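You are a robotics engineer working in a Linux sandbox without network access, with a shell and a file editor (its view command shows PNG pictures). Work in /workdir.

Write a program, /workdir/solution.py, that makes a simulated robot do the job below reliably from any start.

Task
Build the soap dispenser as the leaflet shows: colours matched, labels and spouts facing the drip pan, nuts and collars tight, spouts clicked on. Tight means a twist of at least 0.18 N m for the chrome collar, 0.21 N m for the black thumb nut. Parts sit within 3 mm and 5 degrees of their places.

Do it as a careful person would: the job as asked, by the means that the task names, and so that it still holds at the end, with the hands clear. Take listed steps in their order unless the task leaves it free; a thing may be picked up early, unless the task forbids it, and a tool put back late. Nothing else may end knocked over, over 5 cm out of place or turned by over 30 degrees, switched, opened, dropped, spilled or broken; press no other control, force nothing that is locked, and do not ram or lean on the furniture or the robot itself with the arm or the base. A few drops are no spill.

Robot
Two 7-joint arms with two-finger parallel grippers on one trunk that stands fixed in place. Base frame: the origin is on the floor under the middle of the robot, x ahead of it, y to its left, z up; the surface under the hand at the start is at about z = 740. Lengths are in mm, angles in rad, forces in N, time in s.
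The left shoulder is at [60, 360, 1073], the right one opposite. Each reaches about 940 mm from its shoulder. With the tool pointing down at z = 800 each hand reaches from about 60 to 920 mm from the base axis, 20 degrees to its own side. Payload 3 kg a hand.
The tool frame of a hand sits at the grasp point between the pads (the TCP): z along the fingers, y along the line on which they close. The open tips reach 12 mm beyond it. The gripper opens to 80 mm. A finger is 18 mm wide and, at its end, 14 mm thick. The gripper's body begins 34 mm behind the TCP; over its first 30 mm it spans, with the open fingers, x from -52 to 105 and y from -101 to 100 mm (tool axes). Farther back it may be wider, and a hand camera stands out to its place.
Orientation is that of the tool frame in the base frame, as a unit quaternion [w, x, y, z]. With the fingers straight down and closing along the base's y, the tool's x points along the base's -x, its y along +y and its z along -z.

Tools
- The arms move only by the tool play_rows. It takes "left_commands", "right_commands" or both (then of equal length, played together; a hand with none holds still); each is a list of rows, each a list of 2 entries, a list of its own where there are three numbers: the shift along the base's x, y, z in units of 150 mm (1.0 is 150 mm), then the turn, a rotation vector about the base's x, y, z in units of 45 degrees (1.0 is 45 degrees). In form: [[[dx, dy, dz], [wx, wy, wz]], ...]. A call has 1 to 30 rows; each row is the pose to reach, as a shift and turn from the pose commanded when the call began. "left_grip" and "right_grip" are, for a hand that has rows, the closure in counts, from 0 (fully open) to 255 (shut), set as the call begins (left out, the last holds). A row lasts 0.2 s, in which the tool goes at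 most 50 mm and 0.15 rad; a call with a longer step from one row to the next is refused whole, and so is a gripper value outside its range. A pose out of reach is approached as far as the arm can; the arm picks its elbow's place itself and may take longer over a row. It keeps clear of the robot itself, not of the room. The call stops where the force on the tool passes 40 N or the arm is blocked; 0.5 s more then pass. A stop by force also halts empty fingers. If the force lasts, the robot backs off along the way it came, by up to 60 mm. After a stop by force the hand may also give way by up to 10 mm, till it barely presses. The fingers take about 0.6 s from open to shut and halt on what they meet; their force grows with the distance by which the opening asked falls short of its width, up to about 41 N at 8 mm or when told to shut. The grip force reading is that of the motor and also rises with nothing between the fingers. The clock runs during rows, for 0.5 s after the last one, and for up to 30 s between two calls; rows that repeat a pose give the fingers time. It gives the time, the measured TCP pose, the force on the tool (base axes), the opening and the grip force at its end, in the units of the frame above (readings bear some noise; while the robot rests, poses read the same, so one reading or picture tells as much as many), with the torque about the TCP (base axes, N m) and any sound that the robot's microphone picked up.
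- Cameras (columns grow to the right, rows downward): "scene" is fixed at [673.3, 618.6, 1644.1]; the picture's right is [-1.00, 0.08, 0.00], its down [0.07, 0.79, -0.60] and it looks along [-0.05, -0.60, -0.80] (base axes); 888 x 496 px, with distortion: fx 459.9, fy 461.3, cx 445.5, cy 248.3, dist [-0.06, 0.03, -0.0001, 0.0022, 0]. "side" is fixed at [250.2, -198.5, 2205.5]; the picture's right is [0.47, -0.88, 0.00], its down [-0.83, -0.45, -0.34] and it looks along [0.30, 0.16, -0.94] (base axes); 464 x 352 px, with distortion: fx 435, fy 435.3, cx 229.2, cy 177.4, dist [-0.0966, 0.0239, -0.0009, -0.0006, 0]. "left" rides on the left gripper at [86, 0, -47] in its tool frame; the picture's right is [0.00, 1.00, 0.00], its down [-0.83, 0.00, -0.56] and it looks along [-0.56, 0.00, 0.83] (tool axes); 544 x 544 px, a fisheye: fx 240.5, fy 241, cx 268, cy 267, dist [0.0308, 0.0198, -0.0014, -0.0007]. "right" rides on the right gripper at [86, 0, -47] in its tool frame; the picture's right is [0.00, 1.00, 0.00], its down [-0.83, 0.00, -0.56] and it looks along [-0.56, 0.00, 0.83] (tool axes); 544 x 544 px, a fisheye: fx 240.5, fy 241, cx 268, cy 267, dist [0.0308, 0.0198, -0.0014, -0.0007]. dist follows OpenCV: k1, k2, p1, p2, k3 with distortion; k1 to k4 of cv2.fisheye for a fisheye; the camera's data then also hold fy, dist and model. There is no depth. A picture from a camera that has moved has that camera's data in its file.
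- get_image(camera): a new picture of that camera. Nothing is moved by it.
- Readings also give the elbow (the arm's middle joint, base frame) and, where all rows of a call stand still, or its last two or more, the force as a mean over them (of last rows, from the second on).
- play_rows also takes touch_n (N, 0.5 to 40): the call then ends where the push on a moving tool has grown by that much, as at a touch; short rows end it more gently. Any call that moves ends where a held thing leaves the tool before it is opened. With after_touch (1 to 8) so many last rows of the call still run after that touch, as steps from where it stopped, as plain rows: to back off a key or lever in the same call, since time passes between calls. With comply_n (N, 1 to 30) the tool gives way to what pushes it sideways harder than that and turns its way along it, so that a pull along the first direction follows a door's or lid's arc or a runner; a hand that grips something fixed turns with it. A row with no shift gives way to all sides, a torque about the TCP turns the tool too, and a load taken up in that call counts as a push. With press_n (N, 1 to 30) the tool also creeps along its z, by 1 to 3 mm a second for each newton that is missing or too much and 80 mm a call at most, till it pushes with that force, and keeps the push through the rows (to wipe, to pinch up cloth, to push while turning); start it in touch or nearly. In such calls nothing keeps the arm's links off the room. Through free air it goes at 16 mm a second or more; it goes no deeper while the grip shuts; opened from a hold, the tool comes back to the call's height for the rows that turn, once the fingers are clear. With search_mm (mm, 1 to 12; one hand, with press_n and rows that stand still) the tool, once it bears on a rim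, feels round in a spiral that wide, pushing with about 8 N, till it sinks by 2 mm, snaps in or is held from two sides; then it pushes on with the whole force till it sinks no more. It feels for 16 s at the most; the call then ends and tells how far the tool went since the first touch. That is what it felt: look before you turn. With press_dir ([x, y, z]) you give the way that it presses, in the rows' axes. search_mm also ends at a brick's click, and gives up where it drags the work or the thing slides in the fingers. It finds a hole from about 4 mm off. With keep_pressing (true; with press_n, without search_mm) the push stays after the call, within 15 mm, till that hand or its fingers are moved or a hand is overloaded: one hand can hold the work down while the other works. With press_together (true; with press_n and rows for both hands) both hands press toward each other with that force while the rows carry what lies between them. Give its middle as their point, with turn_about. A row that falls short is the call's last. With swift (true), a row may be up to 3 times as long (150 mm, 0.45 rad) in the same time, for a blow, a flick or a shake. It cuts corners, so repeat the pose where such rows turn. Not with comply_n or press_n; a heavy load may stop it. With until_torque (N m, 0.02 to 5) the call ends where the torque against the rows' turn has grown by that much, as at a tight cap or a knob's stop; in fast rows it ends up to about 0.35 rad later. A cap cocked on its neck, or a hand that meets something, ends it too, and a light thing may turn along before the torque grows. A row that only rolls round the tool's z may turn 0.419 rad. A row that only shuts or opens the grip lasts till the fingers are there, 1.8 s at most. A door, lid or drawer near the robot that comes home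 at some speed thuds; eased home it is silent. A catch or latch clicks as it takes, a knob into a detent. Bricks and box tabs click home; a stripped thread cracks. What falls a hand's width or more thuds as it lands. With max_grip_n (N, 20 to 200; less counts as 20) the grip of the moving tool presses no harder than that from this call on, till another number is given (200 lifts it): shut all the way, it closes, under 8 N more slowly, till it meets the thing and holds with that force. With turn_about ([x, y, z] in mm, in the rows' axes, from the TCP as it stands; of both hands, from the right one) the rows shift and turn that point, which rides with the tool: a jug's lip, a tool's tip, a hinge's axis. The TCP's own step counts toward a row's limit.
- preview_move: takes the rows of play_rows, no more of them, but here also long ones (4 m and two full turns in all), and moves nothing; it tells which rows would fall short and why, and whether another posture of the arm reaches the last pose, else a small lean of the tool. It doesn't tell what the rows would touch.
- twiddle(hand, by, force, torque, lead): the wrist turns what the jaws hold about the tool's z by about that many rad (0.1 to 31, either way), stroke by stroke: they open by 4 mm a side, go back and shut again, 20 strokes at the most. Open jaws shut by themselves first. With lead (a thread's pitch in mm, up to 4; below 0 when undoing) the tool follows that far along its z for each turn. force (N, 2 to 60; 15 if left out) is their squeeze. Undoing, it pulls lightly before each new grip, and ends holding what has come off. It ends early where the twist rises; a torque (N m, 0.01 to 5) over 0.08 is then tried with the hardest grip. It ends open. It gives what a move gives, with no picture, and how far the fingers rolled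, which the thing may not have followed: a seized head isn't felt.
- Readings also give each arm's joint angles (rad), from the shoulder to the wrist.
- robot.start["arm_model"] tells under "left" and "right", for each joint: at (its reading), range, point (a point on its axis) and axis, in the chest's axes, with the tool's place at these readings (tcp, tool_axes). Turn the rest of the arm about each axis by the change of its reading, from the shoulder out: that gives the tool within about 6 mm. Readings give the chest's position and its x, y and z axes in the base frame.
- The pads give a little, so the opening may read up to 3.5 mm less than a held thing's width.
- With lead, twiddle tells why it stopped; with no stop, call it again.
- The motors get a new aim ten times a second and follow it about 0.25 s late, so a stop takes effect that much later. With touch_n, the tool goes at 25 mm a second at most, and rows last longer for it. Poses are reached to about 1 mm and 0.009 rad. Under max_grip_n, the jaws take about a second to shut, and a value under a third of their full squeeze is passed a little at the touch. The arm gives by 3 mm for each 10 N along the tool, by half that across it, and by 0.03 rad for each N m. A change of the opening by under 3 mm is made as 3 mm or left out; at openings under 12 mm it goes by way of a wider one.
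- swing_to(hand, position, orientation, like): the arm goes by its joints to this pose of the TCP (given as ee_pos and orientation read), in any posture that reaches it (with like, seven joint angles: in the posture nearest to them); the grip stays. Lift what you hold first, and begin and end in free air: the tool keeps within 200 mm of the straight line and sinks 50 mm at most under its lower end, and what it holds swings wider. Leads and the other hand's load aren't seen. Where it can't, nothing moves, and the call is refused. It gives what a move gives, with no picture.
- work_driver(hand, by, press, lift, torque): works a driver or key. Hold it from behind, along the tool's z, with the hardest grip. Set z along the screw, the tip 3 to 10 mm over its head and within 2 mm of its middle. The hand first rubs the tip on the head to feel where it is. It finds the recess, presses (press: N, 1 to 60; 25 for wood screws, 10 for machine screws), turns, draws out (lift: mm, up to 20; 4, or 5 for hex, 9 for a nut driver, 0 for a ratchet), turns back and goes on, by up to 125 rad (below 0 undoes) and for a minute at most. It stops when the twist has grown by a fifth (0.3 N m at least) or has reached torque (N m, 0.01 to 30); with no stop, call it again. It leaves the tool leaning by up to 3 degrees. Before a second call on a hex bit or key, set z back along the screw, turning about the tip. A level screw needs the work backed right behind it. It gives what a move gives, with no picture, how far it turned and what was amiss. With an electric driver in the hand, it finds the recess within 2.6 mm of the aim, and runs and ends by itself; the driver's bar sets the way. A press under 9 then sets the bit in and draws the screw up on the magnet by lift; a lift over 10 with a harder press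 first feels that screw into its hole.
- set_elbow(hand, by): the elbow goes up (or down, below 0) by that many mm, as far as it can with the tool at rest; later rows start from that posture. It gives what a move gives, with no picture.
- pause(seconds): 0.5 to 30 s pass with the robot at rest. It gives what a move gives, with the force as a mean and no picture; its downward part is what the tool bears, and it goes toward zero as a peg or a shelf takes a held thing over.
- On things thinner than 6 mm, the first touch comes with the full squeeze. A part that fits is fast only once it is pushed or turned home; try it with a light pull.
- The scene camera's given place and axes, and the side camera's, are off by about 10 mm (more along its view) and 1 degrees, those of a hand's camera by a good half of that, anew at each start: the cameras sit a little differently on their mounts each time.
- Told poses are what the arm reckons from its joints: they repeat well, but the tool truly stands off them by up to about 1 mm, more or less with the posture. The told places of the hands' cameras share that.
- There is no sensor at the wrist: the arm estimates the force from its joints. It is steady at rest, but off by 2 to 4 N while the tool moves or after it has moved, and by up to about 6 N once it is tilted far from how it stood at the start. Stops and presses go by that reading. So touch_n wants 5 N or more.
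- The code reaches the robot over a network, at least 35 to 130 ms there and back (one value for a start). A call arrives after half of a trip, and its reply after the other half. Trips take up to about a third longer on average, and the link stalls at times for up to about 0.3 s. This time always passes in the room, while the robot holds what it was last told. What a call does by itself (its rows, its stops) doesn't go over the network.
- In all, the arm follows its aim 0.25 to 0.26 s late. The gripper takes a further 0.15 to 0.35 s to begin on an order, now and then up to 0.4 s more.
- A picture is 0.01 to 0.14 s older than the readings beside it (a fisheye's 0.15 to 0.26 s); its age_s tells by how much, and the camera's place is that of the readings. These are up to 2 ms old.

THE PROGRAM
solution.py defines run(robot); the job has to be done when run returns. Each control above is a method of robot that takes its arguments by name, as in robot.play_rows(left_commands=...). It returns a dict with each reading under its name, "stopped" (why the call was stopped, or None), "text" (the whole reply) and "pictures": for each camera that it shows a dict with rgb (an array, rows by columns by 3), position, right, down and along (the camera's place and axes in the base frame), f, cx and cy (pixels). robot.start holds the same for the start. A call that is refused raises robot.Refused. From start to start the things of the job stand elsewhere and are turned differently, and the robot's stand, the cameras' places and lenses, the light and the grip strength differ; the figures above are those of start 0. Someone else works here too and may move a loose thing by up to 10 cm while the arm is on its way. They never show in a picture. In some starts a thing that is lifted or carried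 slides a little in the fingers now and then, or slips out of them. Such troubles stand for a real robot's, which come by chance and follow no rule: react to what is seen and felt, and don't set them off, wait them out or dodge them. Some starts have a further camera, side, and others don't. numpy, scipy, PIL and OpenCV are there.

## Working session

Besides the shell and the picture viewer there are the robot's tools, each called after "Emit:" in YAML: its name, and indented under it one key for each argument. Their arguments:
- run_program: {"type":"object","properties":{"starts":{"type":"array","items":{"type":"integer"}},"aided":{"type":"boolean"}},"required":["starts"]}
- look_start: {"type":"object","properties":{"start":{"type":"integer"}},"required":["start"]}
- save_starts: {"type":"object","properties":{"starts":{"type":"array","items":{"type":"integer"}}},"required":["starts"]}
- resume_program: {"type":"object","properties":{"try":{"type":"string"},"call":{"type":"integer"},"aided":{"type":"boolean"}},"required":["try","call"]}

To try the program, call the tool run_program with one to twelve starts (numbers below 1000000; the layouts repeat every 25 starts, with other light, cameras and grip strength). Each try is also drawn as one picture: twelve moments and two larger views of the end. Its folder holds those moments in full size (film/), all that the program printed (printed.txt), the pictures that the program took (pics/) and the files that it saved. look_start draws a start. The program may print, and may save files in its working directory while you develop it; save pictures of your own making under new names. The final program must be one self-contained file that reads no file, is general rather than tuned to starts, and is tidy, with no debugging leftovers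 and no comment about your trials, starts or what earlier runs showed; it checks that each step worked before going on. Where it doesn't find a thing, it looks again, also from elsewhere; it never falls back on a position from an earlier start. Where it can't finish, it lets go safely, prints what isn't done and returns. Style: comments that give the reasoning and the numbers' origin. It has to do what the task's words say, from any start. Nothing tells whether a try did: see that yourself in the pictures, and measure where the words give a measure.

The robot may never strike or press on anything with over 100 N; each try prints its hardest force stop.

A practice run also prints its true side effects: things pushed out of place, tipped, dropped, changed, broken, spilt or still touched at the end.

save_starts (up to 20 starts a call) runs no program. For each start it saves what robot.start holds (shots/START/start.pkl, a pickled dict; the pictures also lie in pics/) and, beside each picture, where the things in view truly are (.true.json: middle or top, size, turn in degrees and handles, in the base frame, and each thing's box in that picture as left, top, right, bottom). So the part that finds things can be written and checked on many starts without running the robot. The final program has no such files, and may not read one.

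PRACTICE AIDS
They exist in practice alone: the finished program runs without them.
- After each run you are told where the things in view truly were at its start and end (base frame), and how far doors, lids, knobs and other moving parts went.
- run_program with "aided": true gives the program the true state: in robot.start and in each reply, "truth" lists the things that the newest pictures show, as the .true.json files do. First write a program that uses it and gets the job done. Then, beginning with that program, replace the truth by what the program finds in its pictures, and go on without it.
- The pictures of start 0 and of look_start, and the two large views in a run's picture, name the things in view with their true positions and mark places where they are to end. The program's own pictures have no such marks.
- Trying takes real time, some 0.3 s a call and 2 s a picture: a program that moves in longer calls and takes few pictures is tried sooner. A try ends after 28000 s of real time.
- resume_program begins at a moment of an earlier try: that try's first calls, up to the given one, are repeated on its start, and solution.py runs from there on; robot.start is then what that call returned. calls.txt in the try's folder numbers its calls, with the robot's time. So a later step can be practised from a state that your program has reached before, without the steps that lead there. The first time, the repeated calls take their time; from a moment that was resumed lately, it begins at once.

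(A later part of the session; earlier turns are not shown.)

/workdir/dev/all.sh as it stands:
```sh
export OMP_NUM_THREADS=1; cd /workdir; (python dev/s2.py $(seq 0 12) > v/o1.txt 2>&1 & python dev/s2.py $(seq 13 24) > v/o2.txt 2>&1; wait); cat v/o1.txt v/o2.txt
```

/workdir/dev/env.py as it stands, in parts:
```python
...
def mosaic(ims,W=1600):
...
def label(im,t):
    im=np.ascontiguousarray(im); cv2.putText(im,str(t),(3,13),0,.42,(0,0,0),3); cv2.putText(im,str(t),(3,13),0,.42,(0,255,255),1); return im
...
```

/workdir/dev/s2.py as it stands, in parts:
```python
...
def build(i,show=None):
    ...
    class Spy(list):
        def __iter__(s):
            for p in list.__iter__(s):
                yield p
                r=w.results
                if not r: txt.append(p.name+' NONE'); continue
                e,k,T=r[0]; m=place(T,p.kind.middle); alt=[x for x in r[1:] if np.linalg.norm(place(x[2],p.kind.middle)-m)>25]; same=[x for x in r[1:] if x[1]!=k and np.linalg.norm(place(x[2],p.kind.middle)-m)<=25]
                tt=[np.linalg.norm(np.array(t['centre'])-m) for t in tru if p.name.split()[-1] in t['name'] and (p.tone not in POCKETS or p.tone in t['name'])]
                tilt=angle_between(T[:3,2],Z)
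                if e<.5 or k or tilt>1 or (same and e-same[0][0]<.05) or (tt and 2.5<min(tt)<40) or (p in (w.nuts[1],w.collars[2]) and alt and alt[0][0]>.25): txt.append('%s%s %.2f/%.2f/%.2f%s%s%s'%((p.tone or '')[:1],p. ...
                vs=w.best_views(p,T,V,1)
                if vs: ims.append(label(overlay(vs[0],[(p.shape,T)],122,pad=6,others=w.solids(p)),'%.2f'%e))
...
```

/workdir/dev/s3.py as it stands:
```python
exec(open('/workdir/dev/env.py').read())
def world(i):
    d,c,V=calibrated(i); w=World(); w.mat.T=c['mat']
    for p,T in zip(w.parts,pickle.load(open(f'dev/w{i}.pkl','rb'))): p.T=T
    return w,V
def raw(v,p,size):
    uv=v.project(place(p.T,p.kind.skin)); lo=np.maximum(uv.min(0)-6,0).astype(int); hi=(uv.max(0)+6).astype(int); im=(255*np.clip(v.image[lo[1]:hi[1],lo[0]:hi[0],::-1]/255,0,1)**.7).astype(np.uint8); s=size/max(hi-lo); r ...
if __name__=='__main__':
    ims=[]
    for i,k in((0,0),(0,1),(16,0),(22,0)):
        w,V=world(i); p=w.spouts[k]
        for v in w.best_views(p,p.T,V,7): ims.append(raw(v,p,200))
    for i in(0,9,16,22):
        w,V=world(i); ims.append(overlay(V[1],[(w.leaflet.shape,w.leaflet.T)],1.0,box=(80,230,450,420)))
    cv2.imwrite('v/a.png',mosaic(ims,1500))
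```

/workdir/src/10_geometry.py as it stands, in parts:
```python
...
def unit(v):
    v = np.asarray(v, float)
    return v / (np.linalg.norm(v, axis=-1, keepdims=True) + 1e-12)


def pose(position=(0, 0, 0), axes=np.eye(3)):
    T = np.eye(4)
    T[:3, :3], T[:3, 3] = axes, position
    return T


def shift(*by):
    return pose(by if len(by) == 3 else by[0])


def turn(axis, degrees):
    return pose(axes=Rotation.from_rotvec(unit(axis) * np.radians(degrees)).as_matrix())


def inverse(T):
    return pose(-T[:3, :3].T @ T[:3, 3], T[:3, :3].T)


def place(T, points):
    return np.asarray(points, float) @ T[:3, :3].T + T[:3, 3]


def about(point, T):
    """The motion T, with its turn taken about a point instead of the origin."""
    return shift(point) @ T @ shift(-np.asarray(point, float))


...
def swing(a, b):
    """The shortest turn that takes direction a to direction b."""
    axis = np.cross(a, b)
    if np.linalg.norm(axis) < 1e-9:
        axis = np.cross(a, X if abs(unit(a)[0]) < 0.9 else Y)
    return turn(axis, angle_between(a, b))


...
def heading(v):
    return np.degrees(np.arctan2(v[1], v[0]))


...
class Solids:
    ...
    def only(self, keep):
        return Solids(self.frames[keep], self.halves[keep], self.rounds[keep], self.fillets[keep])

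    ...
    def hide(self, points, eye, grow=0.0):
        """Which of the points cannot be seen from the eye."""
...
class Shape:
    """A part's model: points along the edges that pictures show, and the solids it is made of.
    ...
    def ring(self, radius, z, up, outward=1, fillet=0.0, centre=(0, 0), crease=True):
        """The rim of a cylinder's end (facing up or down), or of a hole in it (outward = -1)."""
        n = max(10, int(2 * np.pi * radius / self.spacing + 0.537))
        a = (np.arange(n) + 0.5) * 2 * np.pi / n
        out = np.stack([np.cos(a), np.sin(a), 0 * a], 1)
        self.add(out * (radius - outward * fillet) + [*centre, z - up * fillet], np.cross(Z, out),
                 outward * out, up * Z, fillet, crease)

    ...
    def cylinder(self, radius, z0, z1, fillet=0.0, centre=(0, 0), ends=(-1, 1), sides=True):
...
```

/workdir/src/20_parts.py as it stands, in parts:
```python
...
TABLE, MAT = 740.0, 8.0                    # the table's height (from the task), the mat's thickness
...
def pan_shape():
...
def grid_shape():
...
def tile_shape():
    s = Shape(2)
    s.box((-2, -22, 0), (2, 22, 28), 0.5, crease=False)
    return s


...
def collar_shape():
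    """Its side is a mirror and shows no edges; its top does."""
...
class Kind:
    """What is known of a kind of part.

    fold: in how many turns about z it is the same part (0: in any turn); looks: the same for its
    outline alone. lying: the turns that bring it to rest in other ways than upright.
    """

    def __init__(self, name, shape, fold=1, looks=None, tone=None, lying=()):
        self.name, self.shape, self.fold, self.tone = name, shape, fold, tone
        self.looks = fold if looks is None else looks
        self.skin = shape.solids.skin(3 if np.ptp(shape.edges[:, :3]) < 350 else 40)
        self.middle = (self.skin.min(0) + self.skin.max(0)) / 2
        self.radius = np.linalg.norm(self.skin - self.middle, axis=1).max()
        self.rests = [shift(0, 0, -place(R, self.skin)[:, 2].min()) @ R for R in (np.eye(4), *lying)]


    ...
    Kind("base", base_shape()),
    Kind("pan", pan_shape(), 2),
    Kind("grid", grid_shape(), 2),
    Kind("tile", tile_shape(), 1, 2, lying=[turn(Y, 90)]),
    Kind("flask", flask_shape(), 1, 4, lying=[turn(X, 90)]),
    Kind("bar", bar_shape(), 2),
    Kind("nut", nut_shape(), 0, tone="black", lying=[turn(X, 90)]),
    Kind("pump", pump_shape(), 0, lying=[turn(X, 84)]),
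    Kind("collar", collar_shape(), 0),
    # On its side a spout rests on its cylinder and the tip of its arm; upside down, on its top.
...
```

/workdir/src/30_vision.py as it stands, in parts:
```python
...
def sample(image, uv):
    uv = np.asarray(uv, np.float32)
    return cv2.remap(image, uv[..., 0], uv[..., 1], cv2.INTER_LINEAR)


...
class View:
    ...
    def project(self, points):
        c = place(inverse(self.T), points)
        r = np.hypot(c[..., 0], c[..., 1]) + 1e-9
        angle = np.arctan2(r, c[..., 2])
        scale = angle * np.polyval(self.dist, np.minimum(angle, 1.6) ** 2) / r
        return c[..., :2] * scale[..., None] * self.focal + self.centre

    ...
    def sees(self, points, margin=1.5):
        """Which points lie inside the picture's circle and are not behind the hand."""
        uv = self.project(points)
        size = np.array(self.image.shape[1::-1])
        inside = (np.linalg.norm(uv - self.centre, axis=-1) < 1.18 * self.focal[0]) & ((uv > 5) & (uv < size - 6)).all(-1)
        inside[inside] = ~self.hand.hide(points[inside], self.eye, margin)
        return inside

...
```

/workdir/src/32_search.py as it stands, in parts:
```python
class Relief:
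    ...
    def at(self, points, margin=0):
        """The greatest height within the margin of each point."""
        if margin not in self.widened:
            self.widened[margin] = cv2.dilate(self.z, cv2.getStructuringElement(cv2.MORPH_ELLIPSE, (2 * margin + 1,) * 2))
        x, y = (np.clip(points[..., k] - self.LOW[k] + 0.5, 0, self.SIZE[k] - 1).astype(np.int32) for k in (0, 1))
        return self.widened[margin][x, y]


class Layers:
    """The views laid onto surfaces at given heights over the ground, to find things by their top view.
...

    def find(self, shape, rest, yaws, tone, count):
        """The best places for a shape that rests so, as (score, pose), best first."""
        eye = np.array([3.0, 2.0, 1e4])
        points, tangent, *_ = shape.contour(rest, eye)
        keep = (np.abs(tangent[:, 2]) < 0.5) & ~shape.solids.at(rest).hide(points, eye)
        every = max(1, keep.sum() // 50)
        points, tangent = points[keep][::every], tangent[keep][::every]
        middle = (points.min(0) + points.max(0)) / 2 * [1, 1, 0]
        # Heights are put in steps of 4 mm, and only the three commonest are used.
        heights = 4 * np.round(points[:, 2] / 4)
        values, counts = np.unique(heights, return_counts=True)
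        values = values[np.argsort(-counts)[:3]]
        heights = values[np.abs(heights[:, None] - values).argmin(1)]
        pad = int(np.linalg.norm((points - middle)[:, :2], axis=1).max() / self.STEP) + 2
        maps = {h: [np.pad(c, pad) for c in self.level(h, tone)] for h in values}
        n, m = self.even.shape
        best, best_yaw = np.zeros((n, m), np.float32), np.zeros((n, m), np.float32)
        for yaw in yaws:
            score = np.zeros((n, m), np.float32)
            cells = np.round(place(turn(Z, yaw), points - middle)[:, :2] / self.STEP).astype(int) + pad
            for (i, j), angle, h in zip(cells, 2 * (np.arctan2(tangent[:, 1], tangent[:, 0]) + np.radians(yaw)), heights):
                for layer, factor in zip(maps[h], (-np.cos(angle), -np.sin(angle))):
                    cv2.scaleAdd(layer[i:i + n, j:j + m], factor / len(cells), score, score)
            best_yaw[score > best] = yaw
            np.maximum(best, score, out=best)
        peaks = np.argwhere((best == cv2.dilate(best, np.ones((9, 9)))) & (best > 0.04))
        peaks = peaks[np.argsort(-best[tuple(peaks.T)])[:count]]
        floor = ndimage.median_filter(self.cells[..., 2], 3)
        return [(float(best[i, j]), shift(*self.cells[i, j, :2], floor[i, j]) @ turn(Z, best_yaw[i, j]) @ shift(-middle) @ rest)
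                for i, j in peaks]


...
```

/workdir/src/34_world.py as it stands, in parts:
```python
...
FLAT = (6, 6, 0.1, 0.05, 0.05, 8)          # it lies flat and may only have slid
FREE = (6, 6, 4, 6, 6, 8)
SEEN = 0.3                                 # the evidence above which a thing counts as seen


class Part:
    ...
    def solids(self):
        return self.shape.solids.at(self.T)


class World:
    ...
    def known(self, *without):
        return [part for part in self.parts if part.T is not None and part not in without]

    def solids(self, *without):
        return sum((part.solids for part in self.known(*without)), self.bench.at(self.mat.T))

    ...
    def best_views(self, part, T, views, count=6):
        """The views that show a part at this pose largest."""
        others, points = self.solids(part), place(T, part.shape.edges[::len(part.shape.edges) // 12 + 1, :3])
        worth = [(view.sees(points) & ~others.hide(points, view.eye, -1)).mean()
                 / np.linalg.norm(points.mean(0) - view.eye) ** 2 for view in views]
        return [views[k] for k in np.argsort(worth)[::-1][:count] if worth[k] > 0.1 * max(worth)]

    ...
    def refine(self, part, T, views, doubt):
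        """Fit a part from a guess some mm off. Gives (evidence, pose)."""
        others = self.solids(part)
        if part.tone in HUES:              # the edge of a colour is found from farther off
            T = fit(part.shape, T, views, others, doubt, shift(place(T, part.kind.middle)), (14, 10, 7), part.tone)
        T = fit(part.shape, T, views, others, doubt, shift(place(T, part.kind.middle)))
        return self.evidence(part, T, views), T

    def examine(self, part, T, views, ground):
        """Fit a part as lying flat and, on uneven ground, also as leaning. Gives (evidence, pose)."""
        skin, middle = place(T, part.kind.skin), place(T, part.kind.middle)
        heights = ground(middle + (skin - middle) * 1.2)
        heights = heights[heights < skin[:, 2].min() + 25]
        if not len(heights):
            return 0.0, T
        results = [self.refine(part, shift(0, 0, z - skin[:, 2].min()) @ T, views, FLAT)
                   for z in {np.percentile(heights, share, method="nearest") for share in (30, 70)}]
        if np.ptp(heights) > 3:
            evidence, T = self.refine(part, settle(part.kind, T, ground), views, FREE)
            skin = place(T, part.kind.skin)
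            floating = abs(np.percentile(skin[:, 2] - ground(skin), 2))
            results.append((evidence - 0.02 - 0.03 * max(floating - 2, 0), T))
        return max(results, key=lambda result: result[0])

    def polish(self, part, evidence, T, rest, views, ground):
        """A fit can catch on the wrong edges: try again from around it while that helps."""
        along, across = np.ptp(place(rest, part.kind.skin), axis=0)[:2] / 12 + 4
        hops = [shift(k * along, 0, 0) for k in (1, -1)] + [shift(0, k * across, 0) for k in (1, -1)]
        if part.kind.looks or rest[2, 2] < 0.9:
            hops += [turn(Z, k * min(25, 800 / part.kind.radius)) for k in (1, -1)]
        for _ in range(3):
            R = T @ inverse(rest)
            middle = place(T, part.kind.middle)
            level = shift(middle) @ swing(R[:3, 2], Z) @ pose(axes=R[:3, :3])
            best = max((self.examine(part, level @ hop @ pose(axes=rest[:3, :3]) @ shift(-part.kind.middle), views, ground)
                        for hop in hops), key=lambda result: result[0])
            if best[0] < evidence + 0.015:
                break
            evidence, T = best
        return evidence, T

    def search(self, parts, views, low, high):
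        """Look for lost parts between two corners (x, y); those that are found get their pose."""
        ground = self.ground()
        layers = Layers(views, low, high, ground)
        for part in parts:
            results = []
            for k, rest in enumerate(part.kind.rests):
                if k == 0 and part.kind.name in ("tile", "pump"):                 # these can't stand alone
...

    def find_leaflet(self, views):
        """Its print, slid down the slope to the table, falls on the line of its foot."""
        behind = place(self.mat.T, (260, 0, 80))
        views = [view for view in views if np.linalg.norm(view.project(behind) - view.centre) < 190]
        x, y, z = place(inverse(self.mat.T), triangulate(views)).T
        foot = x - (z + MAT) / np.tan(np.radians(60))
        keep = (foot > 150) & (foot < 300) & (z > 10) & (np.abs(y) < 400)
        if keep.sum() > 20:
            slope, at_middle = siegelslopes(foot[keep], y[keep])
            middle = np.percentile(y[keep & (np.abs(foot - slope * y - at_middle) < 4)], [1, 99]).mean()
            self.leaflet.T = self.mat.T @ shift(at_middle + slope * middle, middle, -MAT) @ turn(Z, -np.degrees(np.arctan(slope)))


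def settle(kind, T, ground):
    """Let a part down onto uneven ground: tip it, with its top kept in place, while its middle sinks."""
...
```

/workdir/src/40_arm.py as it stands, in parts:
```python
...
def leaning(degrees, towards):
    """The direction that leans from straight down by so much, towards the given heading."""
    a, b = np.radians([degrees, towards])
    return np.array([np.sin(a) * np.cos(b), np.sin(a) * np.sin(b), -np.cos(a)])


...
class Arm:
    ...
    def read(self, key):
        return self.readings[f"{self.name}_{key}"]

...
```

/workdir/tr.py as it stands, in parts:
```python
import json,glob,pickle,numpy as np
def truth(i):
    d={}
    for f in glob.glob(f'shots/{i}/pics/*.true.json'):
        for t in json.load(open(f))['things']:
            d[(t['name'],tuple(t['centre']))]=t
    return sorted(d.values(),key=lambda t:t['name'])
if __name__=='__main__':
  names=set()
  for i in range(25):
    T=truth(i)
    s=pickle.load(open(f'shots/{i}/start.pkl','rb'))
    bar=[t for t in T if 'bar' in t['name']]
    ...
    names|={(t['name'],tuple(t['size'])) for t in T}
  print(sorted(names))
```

View /workdir/v/a.png

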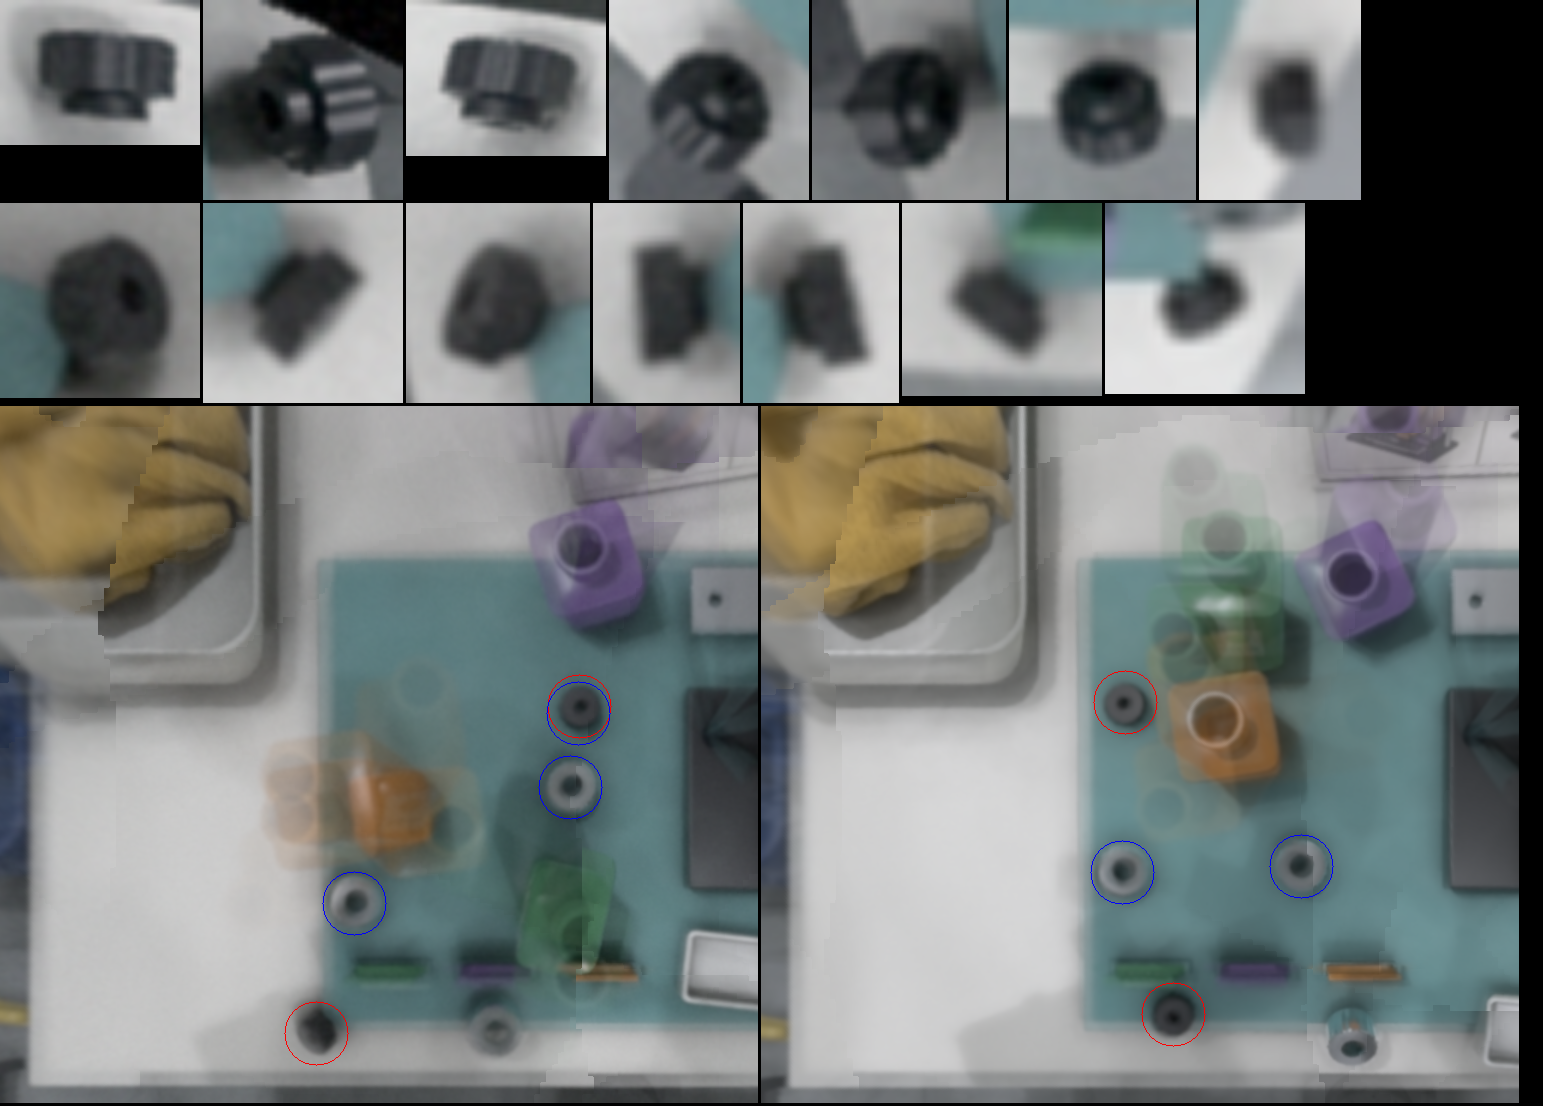

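```bash
cd /workdir; python - <<'E'
import re
p='src/20_parts.py'; s=open(p).read()
s=s.replace('''    s = Shape(2)
    s.cylinder(13.5, 0, 14.5, 0.5)
    s.ring(4, 14.5, 1, -1)
''','''    """A knurled disc on a hub."""
    s = Shape(2)
    s.cylinder(8, 0, 4, ends=(-1,))
    s.cylinder(13.5, 4, 14.5, 0.5)
    s.ring(4, 14.5, 1, -1)
    s.ring(4, 0, -1, -1)
''')
s=s.replace('''    outline alone. lying: the turns that bring it to rest in other ways than upright.
    """

    def __init__(self, name, shape, fold=1, looks=None, tone=None, lying=()):
        self.name, self.shape, self.fold, self.tone = name, shape, fold, tone
''','''    outline alone. lying: the turns that bring it to rest in other ways than upright. seen: the
    evidence that it has to reach, which is more than other things of the kit give for its shape.
    """

    def __init__(self, name, shape, fold=1, looks=None, tone=None, lying=(), seen=0.3):
        self.name, self.shape, self.fold, self.tone, self.seen = name, shape, fold, tone, seen
''')
s=s.replace('Kind("pan", pan_shape(), 2)','Kind("pan", pan_shape(), 2, seen=0.55)').replace('Kind("grid", grid_shape(), 2)','Kind("grid", grid_shape(), 2, seen=0.37)')
s=s.replace('lying=[turn(X, 90)]),\n    Kind("pump"','lying=[turn(X, 90), turn(X, 180)]),\n    Kind("pump"').replace('Kind("collar", collar_shape(), 0)','Kind("collar", collar_shape(), 0, seen=0.5)')
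open(p,'w').write(s)

p='src/32_search.py'; s=open(p).read()
s=s.replace('''    def find(self, shape, rest, yaws, tone, count):
        """The best places for a shape that rests so, as (score, pose), best first."""''','''    def find(self, shape, rest, yaws, tone, count, allowed=True):
        """The best places for a shape that rests so, as (score, pose), best first."""''')
s=s.replace('''        # Heights are put in steps of 4 mm, and only the three commonest are used.''','''        # Heights are put in steps of 4 mm, and only the five commonest are used.''').replace("np.argsort(-counts)[:3]","np.argsort(-counts)[:5]")
s=s.replace("& (best > 0.04))","& (best > 0.04) & allowed)")
open(p,'w').write(s)

p='src/34_world.py'; s=open(p).read()
a=s.index('    def examine('); b=s.index('    def find_leaflet(')
s=s[:a]+'''    def examine(self, part, T, views, ground):
        """Fit a part as lying flat and, on uneven ground, also as leaning. Gives (evidence, pose)."""
        skin, middle = place(T, part.kind.skin), place(T, part.kind.middle)
        heights = ground(middle + (skin - middle) * 1.2)
        heights = heights[heights < skin[:, 2].min() + 25]
        if not len(heights):
            return 0.0, T
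        results = [self.refine(part, shift(0, 0, z - skin[:, 2].min()) @ T, views, FLAT)
                   for z in {np.percentile(heights, share, method="nearest") for share in (30, 70)}]
        if np.ptp(heights) > 3:
            results.append(self.refine_leaning(part, settle(part.kind, T, ground), views, ground))
        return max(results, key=lambda result: result[0])

    def refine_leaning(self, part, T, views, ground):
        """Fit a part in all six ways. It has to end on the ground, neither over nor in it."""
        evidence, T = self.refine(part, T, views, FREE)
        skin = place(T, part.kind.skin)
        floating = abs(np.percentile(skin[:, 2] - ground(skin), 2))
        return evidence - 0.02 - 0.03 * max(floating - 2, 0), T

    def polish(self, part, evidence, T, views, ground):
        """A fit can catch on the wrong edges: try again from around it while that helps."""
        for _ in range(3):
            rest = part.kind.nearest_rest(T)
            R, middle = T @ inverse(rest), place(T, part.kind.middle)
            along, across = np.ptp(place(rest, part.kind.skin), axis=0)[:2] / 12 + 4
            hops = [shift(k * along, 0, 0) for k in (1, -1)] + [shift(0, k * across, 0) for k in (1, -1)]
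            if part.kind.looks or rest[2, 2] < 0.9:
                hops += [turn(Z, k * min(25, 800 / part.kind.radius)) for k in (1, -1)]
            level = shift(middle) @ swing(R[:3, 2], Z) @ pose(axes=R[:3, :3])
            results = [self.examine(part, level @ hop @ pose(axes=rest[:3, :3]) @ shift(-part.kind.middle), views, ground)
                       for hop in hops]
            if R[2, 2] < 0.99:
                results += [self.refine_leaning(part, about(middle, turn(axis, k)) @ T, views, ground)
                            for axis in (X, Y) for k in (0, 10, -10)]
            best = max(results, key=lambda result: result[0])
            if best[0] < evidence + 0.015:
                break
            evidence, T = best
        return evidence, T

    def search(self, parts, views, low, high):
        """Look for lost parts between two corners (x, y); those that are found get their pose."""
        ground = self.ground()
        flat = Layers(views, low, high, ground)
        # A part that leans on a step has its foot on the lower ground beside it.
        lowest = lambda cells: ndimage.minimum_filter(ground(cells), 29)
        stepped = Layers(views, low, high, lowest)
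        by_a_step = np.ptp([f(flat.cells[..., 2], 15) for f in (ndimage.minimum_filter, ndimage.maximum_filter)], axis=0) > 3
        for part in parts:
            kind, results = part.kind, []

            def consider(layers, rest, count, fitter, allowed=True):
                span = 360 if rest[2, 2] ** 2 < 0.99 else 360 / kind.looks if kind.looks else 1
                # The turn between two tries moves the part's end by under two cells.
                yaws = np.arange(0, span, min(200 / kind.radius, 12))
                seeds = [seed for seed in layers.find(part.shape, rest, yaws, part.tone, 14, allowed)
                         if not self.collides(part, seed[1], 0.12)]
                for score, T in seeds[:count]:
                    near = self.best_views(part, T, views)
                    if near and score > 0.4 * seeds[0][0]:
                        evidence, T = fitter(part, T, near, ground)
                        if not self.collides(part, T):
                            results.append((evidence - 0.03 * (1 - T[2, 2]), T, near))       # upright is likeliest
                results.sort(key=lambda result: -result[0])

            for rest in kind.rests[0 if kind.stands else 1:]:
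                consider(flat, rest, 4 if rest[2, 2] > 0.9 else 2, self.examine)
            if kind.radius < 45 and (not results or results[0][0] < kind.seen + 0.15):
                for degrees, axis in itertools.product((22, 44, 66), (X, -X, Y, -Y) if kind.looks else (X,)):
                    consider(stepped, kind.resting(turn(axis, degrees)), 2, self.refine_leaning, by_a_step)
            self.results = [r[:2] for r in results]
            if results and results[0][0] > 0.5 * kind.seen:
                evidence, T = self.polish(part, *results[0], ground)
                self.results[0] = (evidence, T)
                if evidence > kind.seen:
                    part.T = T

    def collides(self, part, T, share=0.04):
        """Whether more than a share of a part at this pose would be inside others, or it is off the table."""
        bench = self.bench.at(self.mat.T)
        others = sum((other.solids for other in self.known(part)), bench.only(slice(2, None)))
        skin = place(T, part.kind.skin[::len(part.kind.skin) // 150 + 1])
        on_table = bench.only([0]).distance(np.r_[skin.mean(0)[:2], TABLE - 1][None])[0] < 0
        distance = others.distance(skin)
        swallows = (part.shape.solids.at(T).distance(others.frames[:, :3, 3]) < -4).any()
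        return not on_table or swallows or (distance < -1).mean() > share or (distance < 1).mean() > 0.4 + share

'''+s[b:]
s=s.replace("SEEN = 0.3                                 # the evidence above which a thing counts as seen\n","")
open(p,'w').write(s)

p='src/20_parts.py'; s=open(p).read()
s=s.replace('''        self.rests = [shift(0, 0, -place(R, self.skin)[:, 2].min()) @ R for R in (np.eye(4), *lying)]
''','''        self.rests = [self.resting(R) for R in (np.eye(4), *lying)]
        self.stands = name not in ("tile", "pump")               # these need a holder to stay upright

    def resting(self, R):
        """The pose that is turned so and has its lowest point at height 0."""
        return shift(0, 0, -place(R, self.skin)[:, 2].min()) @ R

    def nearest_rest(self, T):
        """The way of resting that is nearest to a pose, be it turned about its z to a like outline."""
        spins = np.arange(self.looks) * 360 / self.looks if self.looks else [heading(T[2]) - 90]
        return max((rest @ turn(Z, -spin) for rest in self.rests for spin in spins), key=lambda rest: rest[2, :3] @ T[2, :3])
''')
open(p,'w').write(s)

p='dev/s2.py'; s=open(p).read()
s=s.replace("e,k,T=r[0]; m=","r=[(e,int(T[2,2]<.7)+int(T[2,2]<-.7),T) for e,T in r]; e,k,T=r[0]; m=")
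open(p,'w').write(s)
E
export OMP_NUM_THREADS=1; (python dev/s2.py 11 22 0 > v/o1.txt 2>&1 & python dev/s2.py 15 2 10 > v/o2.txt 2>&1; wait); cat v/o1.txt v/o2.txt; python - <<'E'
import cv2,numpy as np
cv2.imwrite('v/a.png',np.vstack([cv2.imread(f'v/d{i}.png') for i in (11,22,0,15,2,10)]))
E
```

```text
11 28s pan 0.80/0.00/0.72 t16 | pspo 0.63/0.44/0.00 t4 | bnut 0.56/0.32/0.29 t4 | col 0.68/0.00/0.50 t26
22 28s gspo 0.58/0.43/0.00 t24 | bnut 0.56/0.35/0.52 r1 t90 | bnut 0.52/0.29/0.29 | col 0.77/0.00/0.44 d103
0 28s gspo 0.65/0.41/0.24 r1 t90 | bnut 0.48/0.24/0.47 | bnut 0.47/0.33/0.36 | col 0.74/0.00/0.46 d88
15 28s bnut 0.52/0.33/0.25 t45 | col 0.62/0.00/0.43
2 32s ospo 0.41/0.35/0.20 r1 t90 d4 | col 0.62/0.00/0.61 t29 d169
10 32s gspo 0.35/0.02/0.17 t20 | bnut 0.49/0.34/0.24 | col 0.67/0.00/0.47 t18
```

View /workdir/v/a.png

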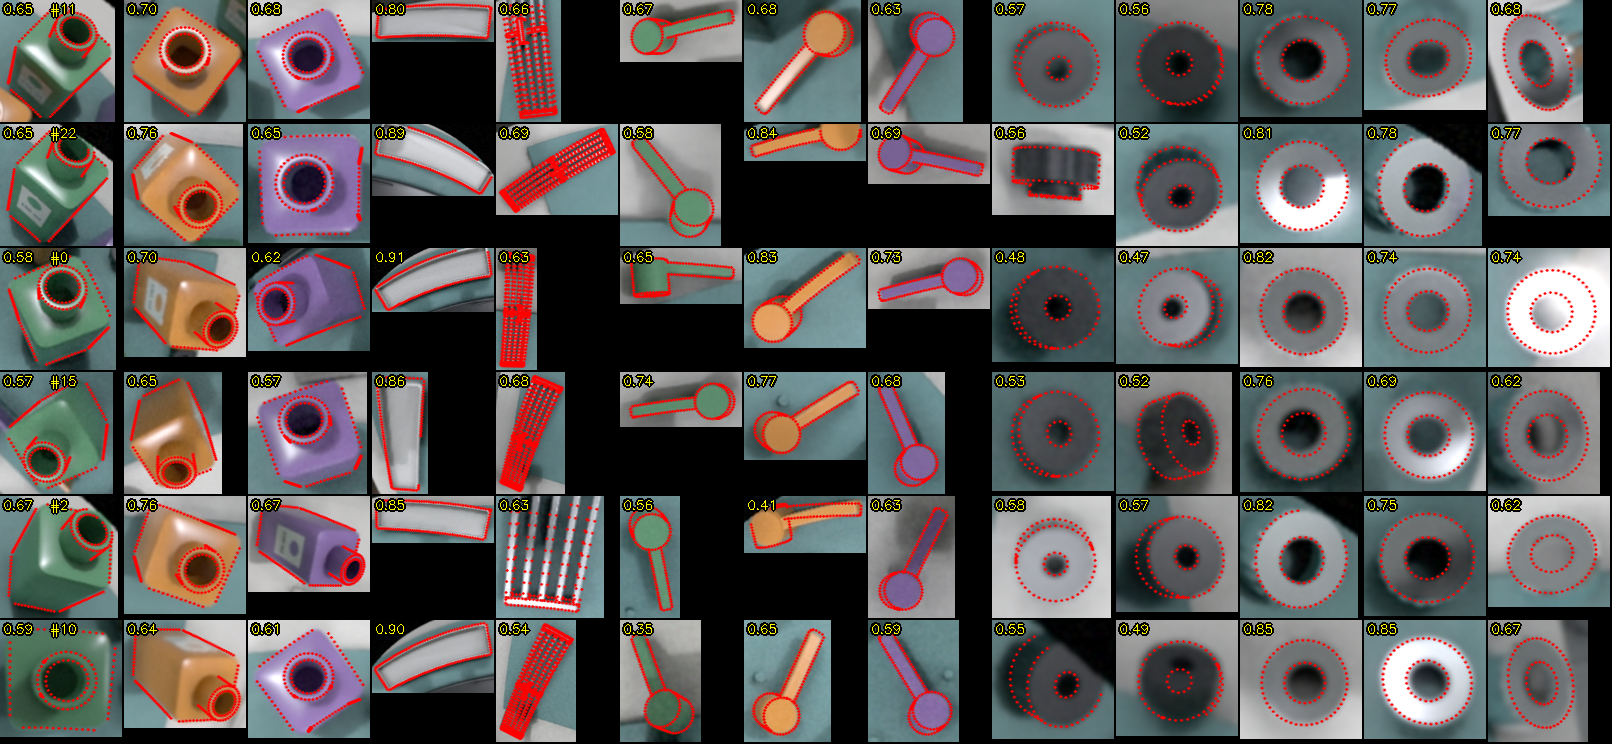

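```bash
cd /workdir; python - <<'E'
p='src/34_world.py'; s=open(p).read()
s=s.replace('''        swallows = (part.shape.solids.at(T).distance(others.frames[:, :3, 3]) < -4).any()
''','''        middles = np.reshape([other.middle for other in self.known(part)], (-1, 3))
        swallows = (part.shape.solids.at(T).distance(middles) < -4).any()
''')
open(p,'w').write(s)
E
nohup bash dev/all.sh > v/all.txt 2>&1 &
cd /workdir; cat > dev/t2.py <<'E'
exec(open('/workdir/dev/s3.py').read().split("if __name__")[0])
ims=[]
def face(v,T,x,ys,zs,s=5):
    y,z=np.meshgrid(np.arange(*ys,1/s),np.arange(zs[1],zs[0],-1/s)); P=place(T,np.stack([y*0+x,y*np.sign(x),z],-1))
    return (255*np.clip(sample(v.image,v.project(P))/255,0,1)**.7).astype(np.uint8)[...,::-1]
for i in (0,4,9,17,21):
    w,V=world(i)
    for p in w.tiles:
        for x in(-2,2):
            n=p.T[:3,0]*np.sign(x); sc=[(unit(v.eye-p.middle)@n)/np.linalg.norm(v.eye-p.middle)*v.sees(p.middle[None])[0]*(1-w.solids(p).hide(p.middle[None],v.eye)[0]) for v in V]
            ims.append(label(face(V[np.argmax(sc)],p.T,x,(-24,24),(0,30)),'front' if x<0 else 'back'))
cv2.imwrite('v/a.png',mosaic(ims,1460))
E
python dev/t2.py
```

```text
(no output)
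```

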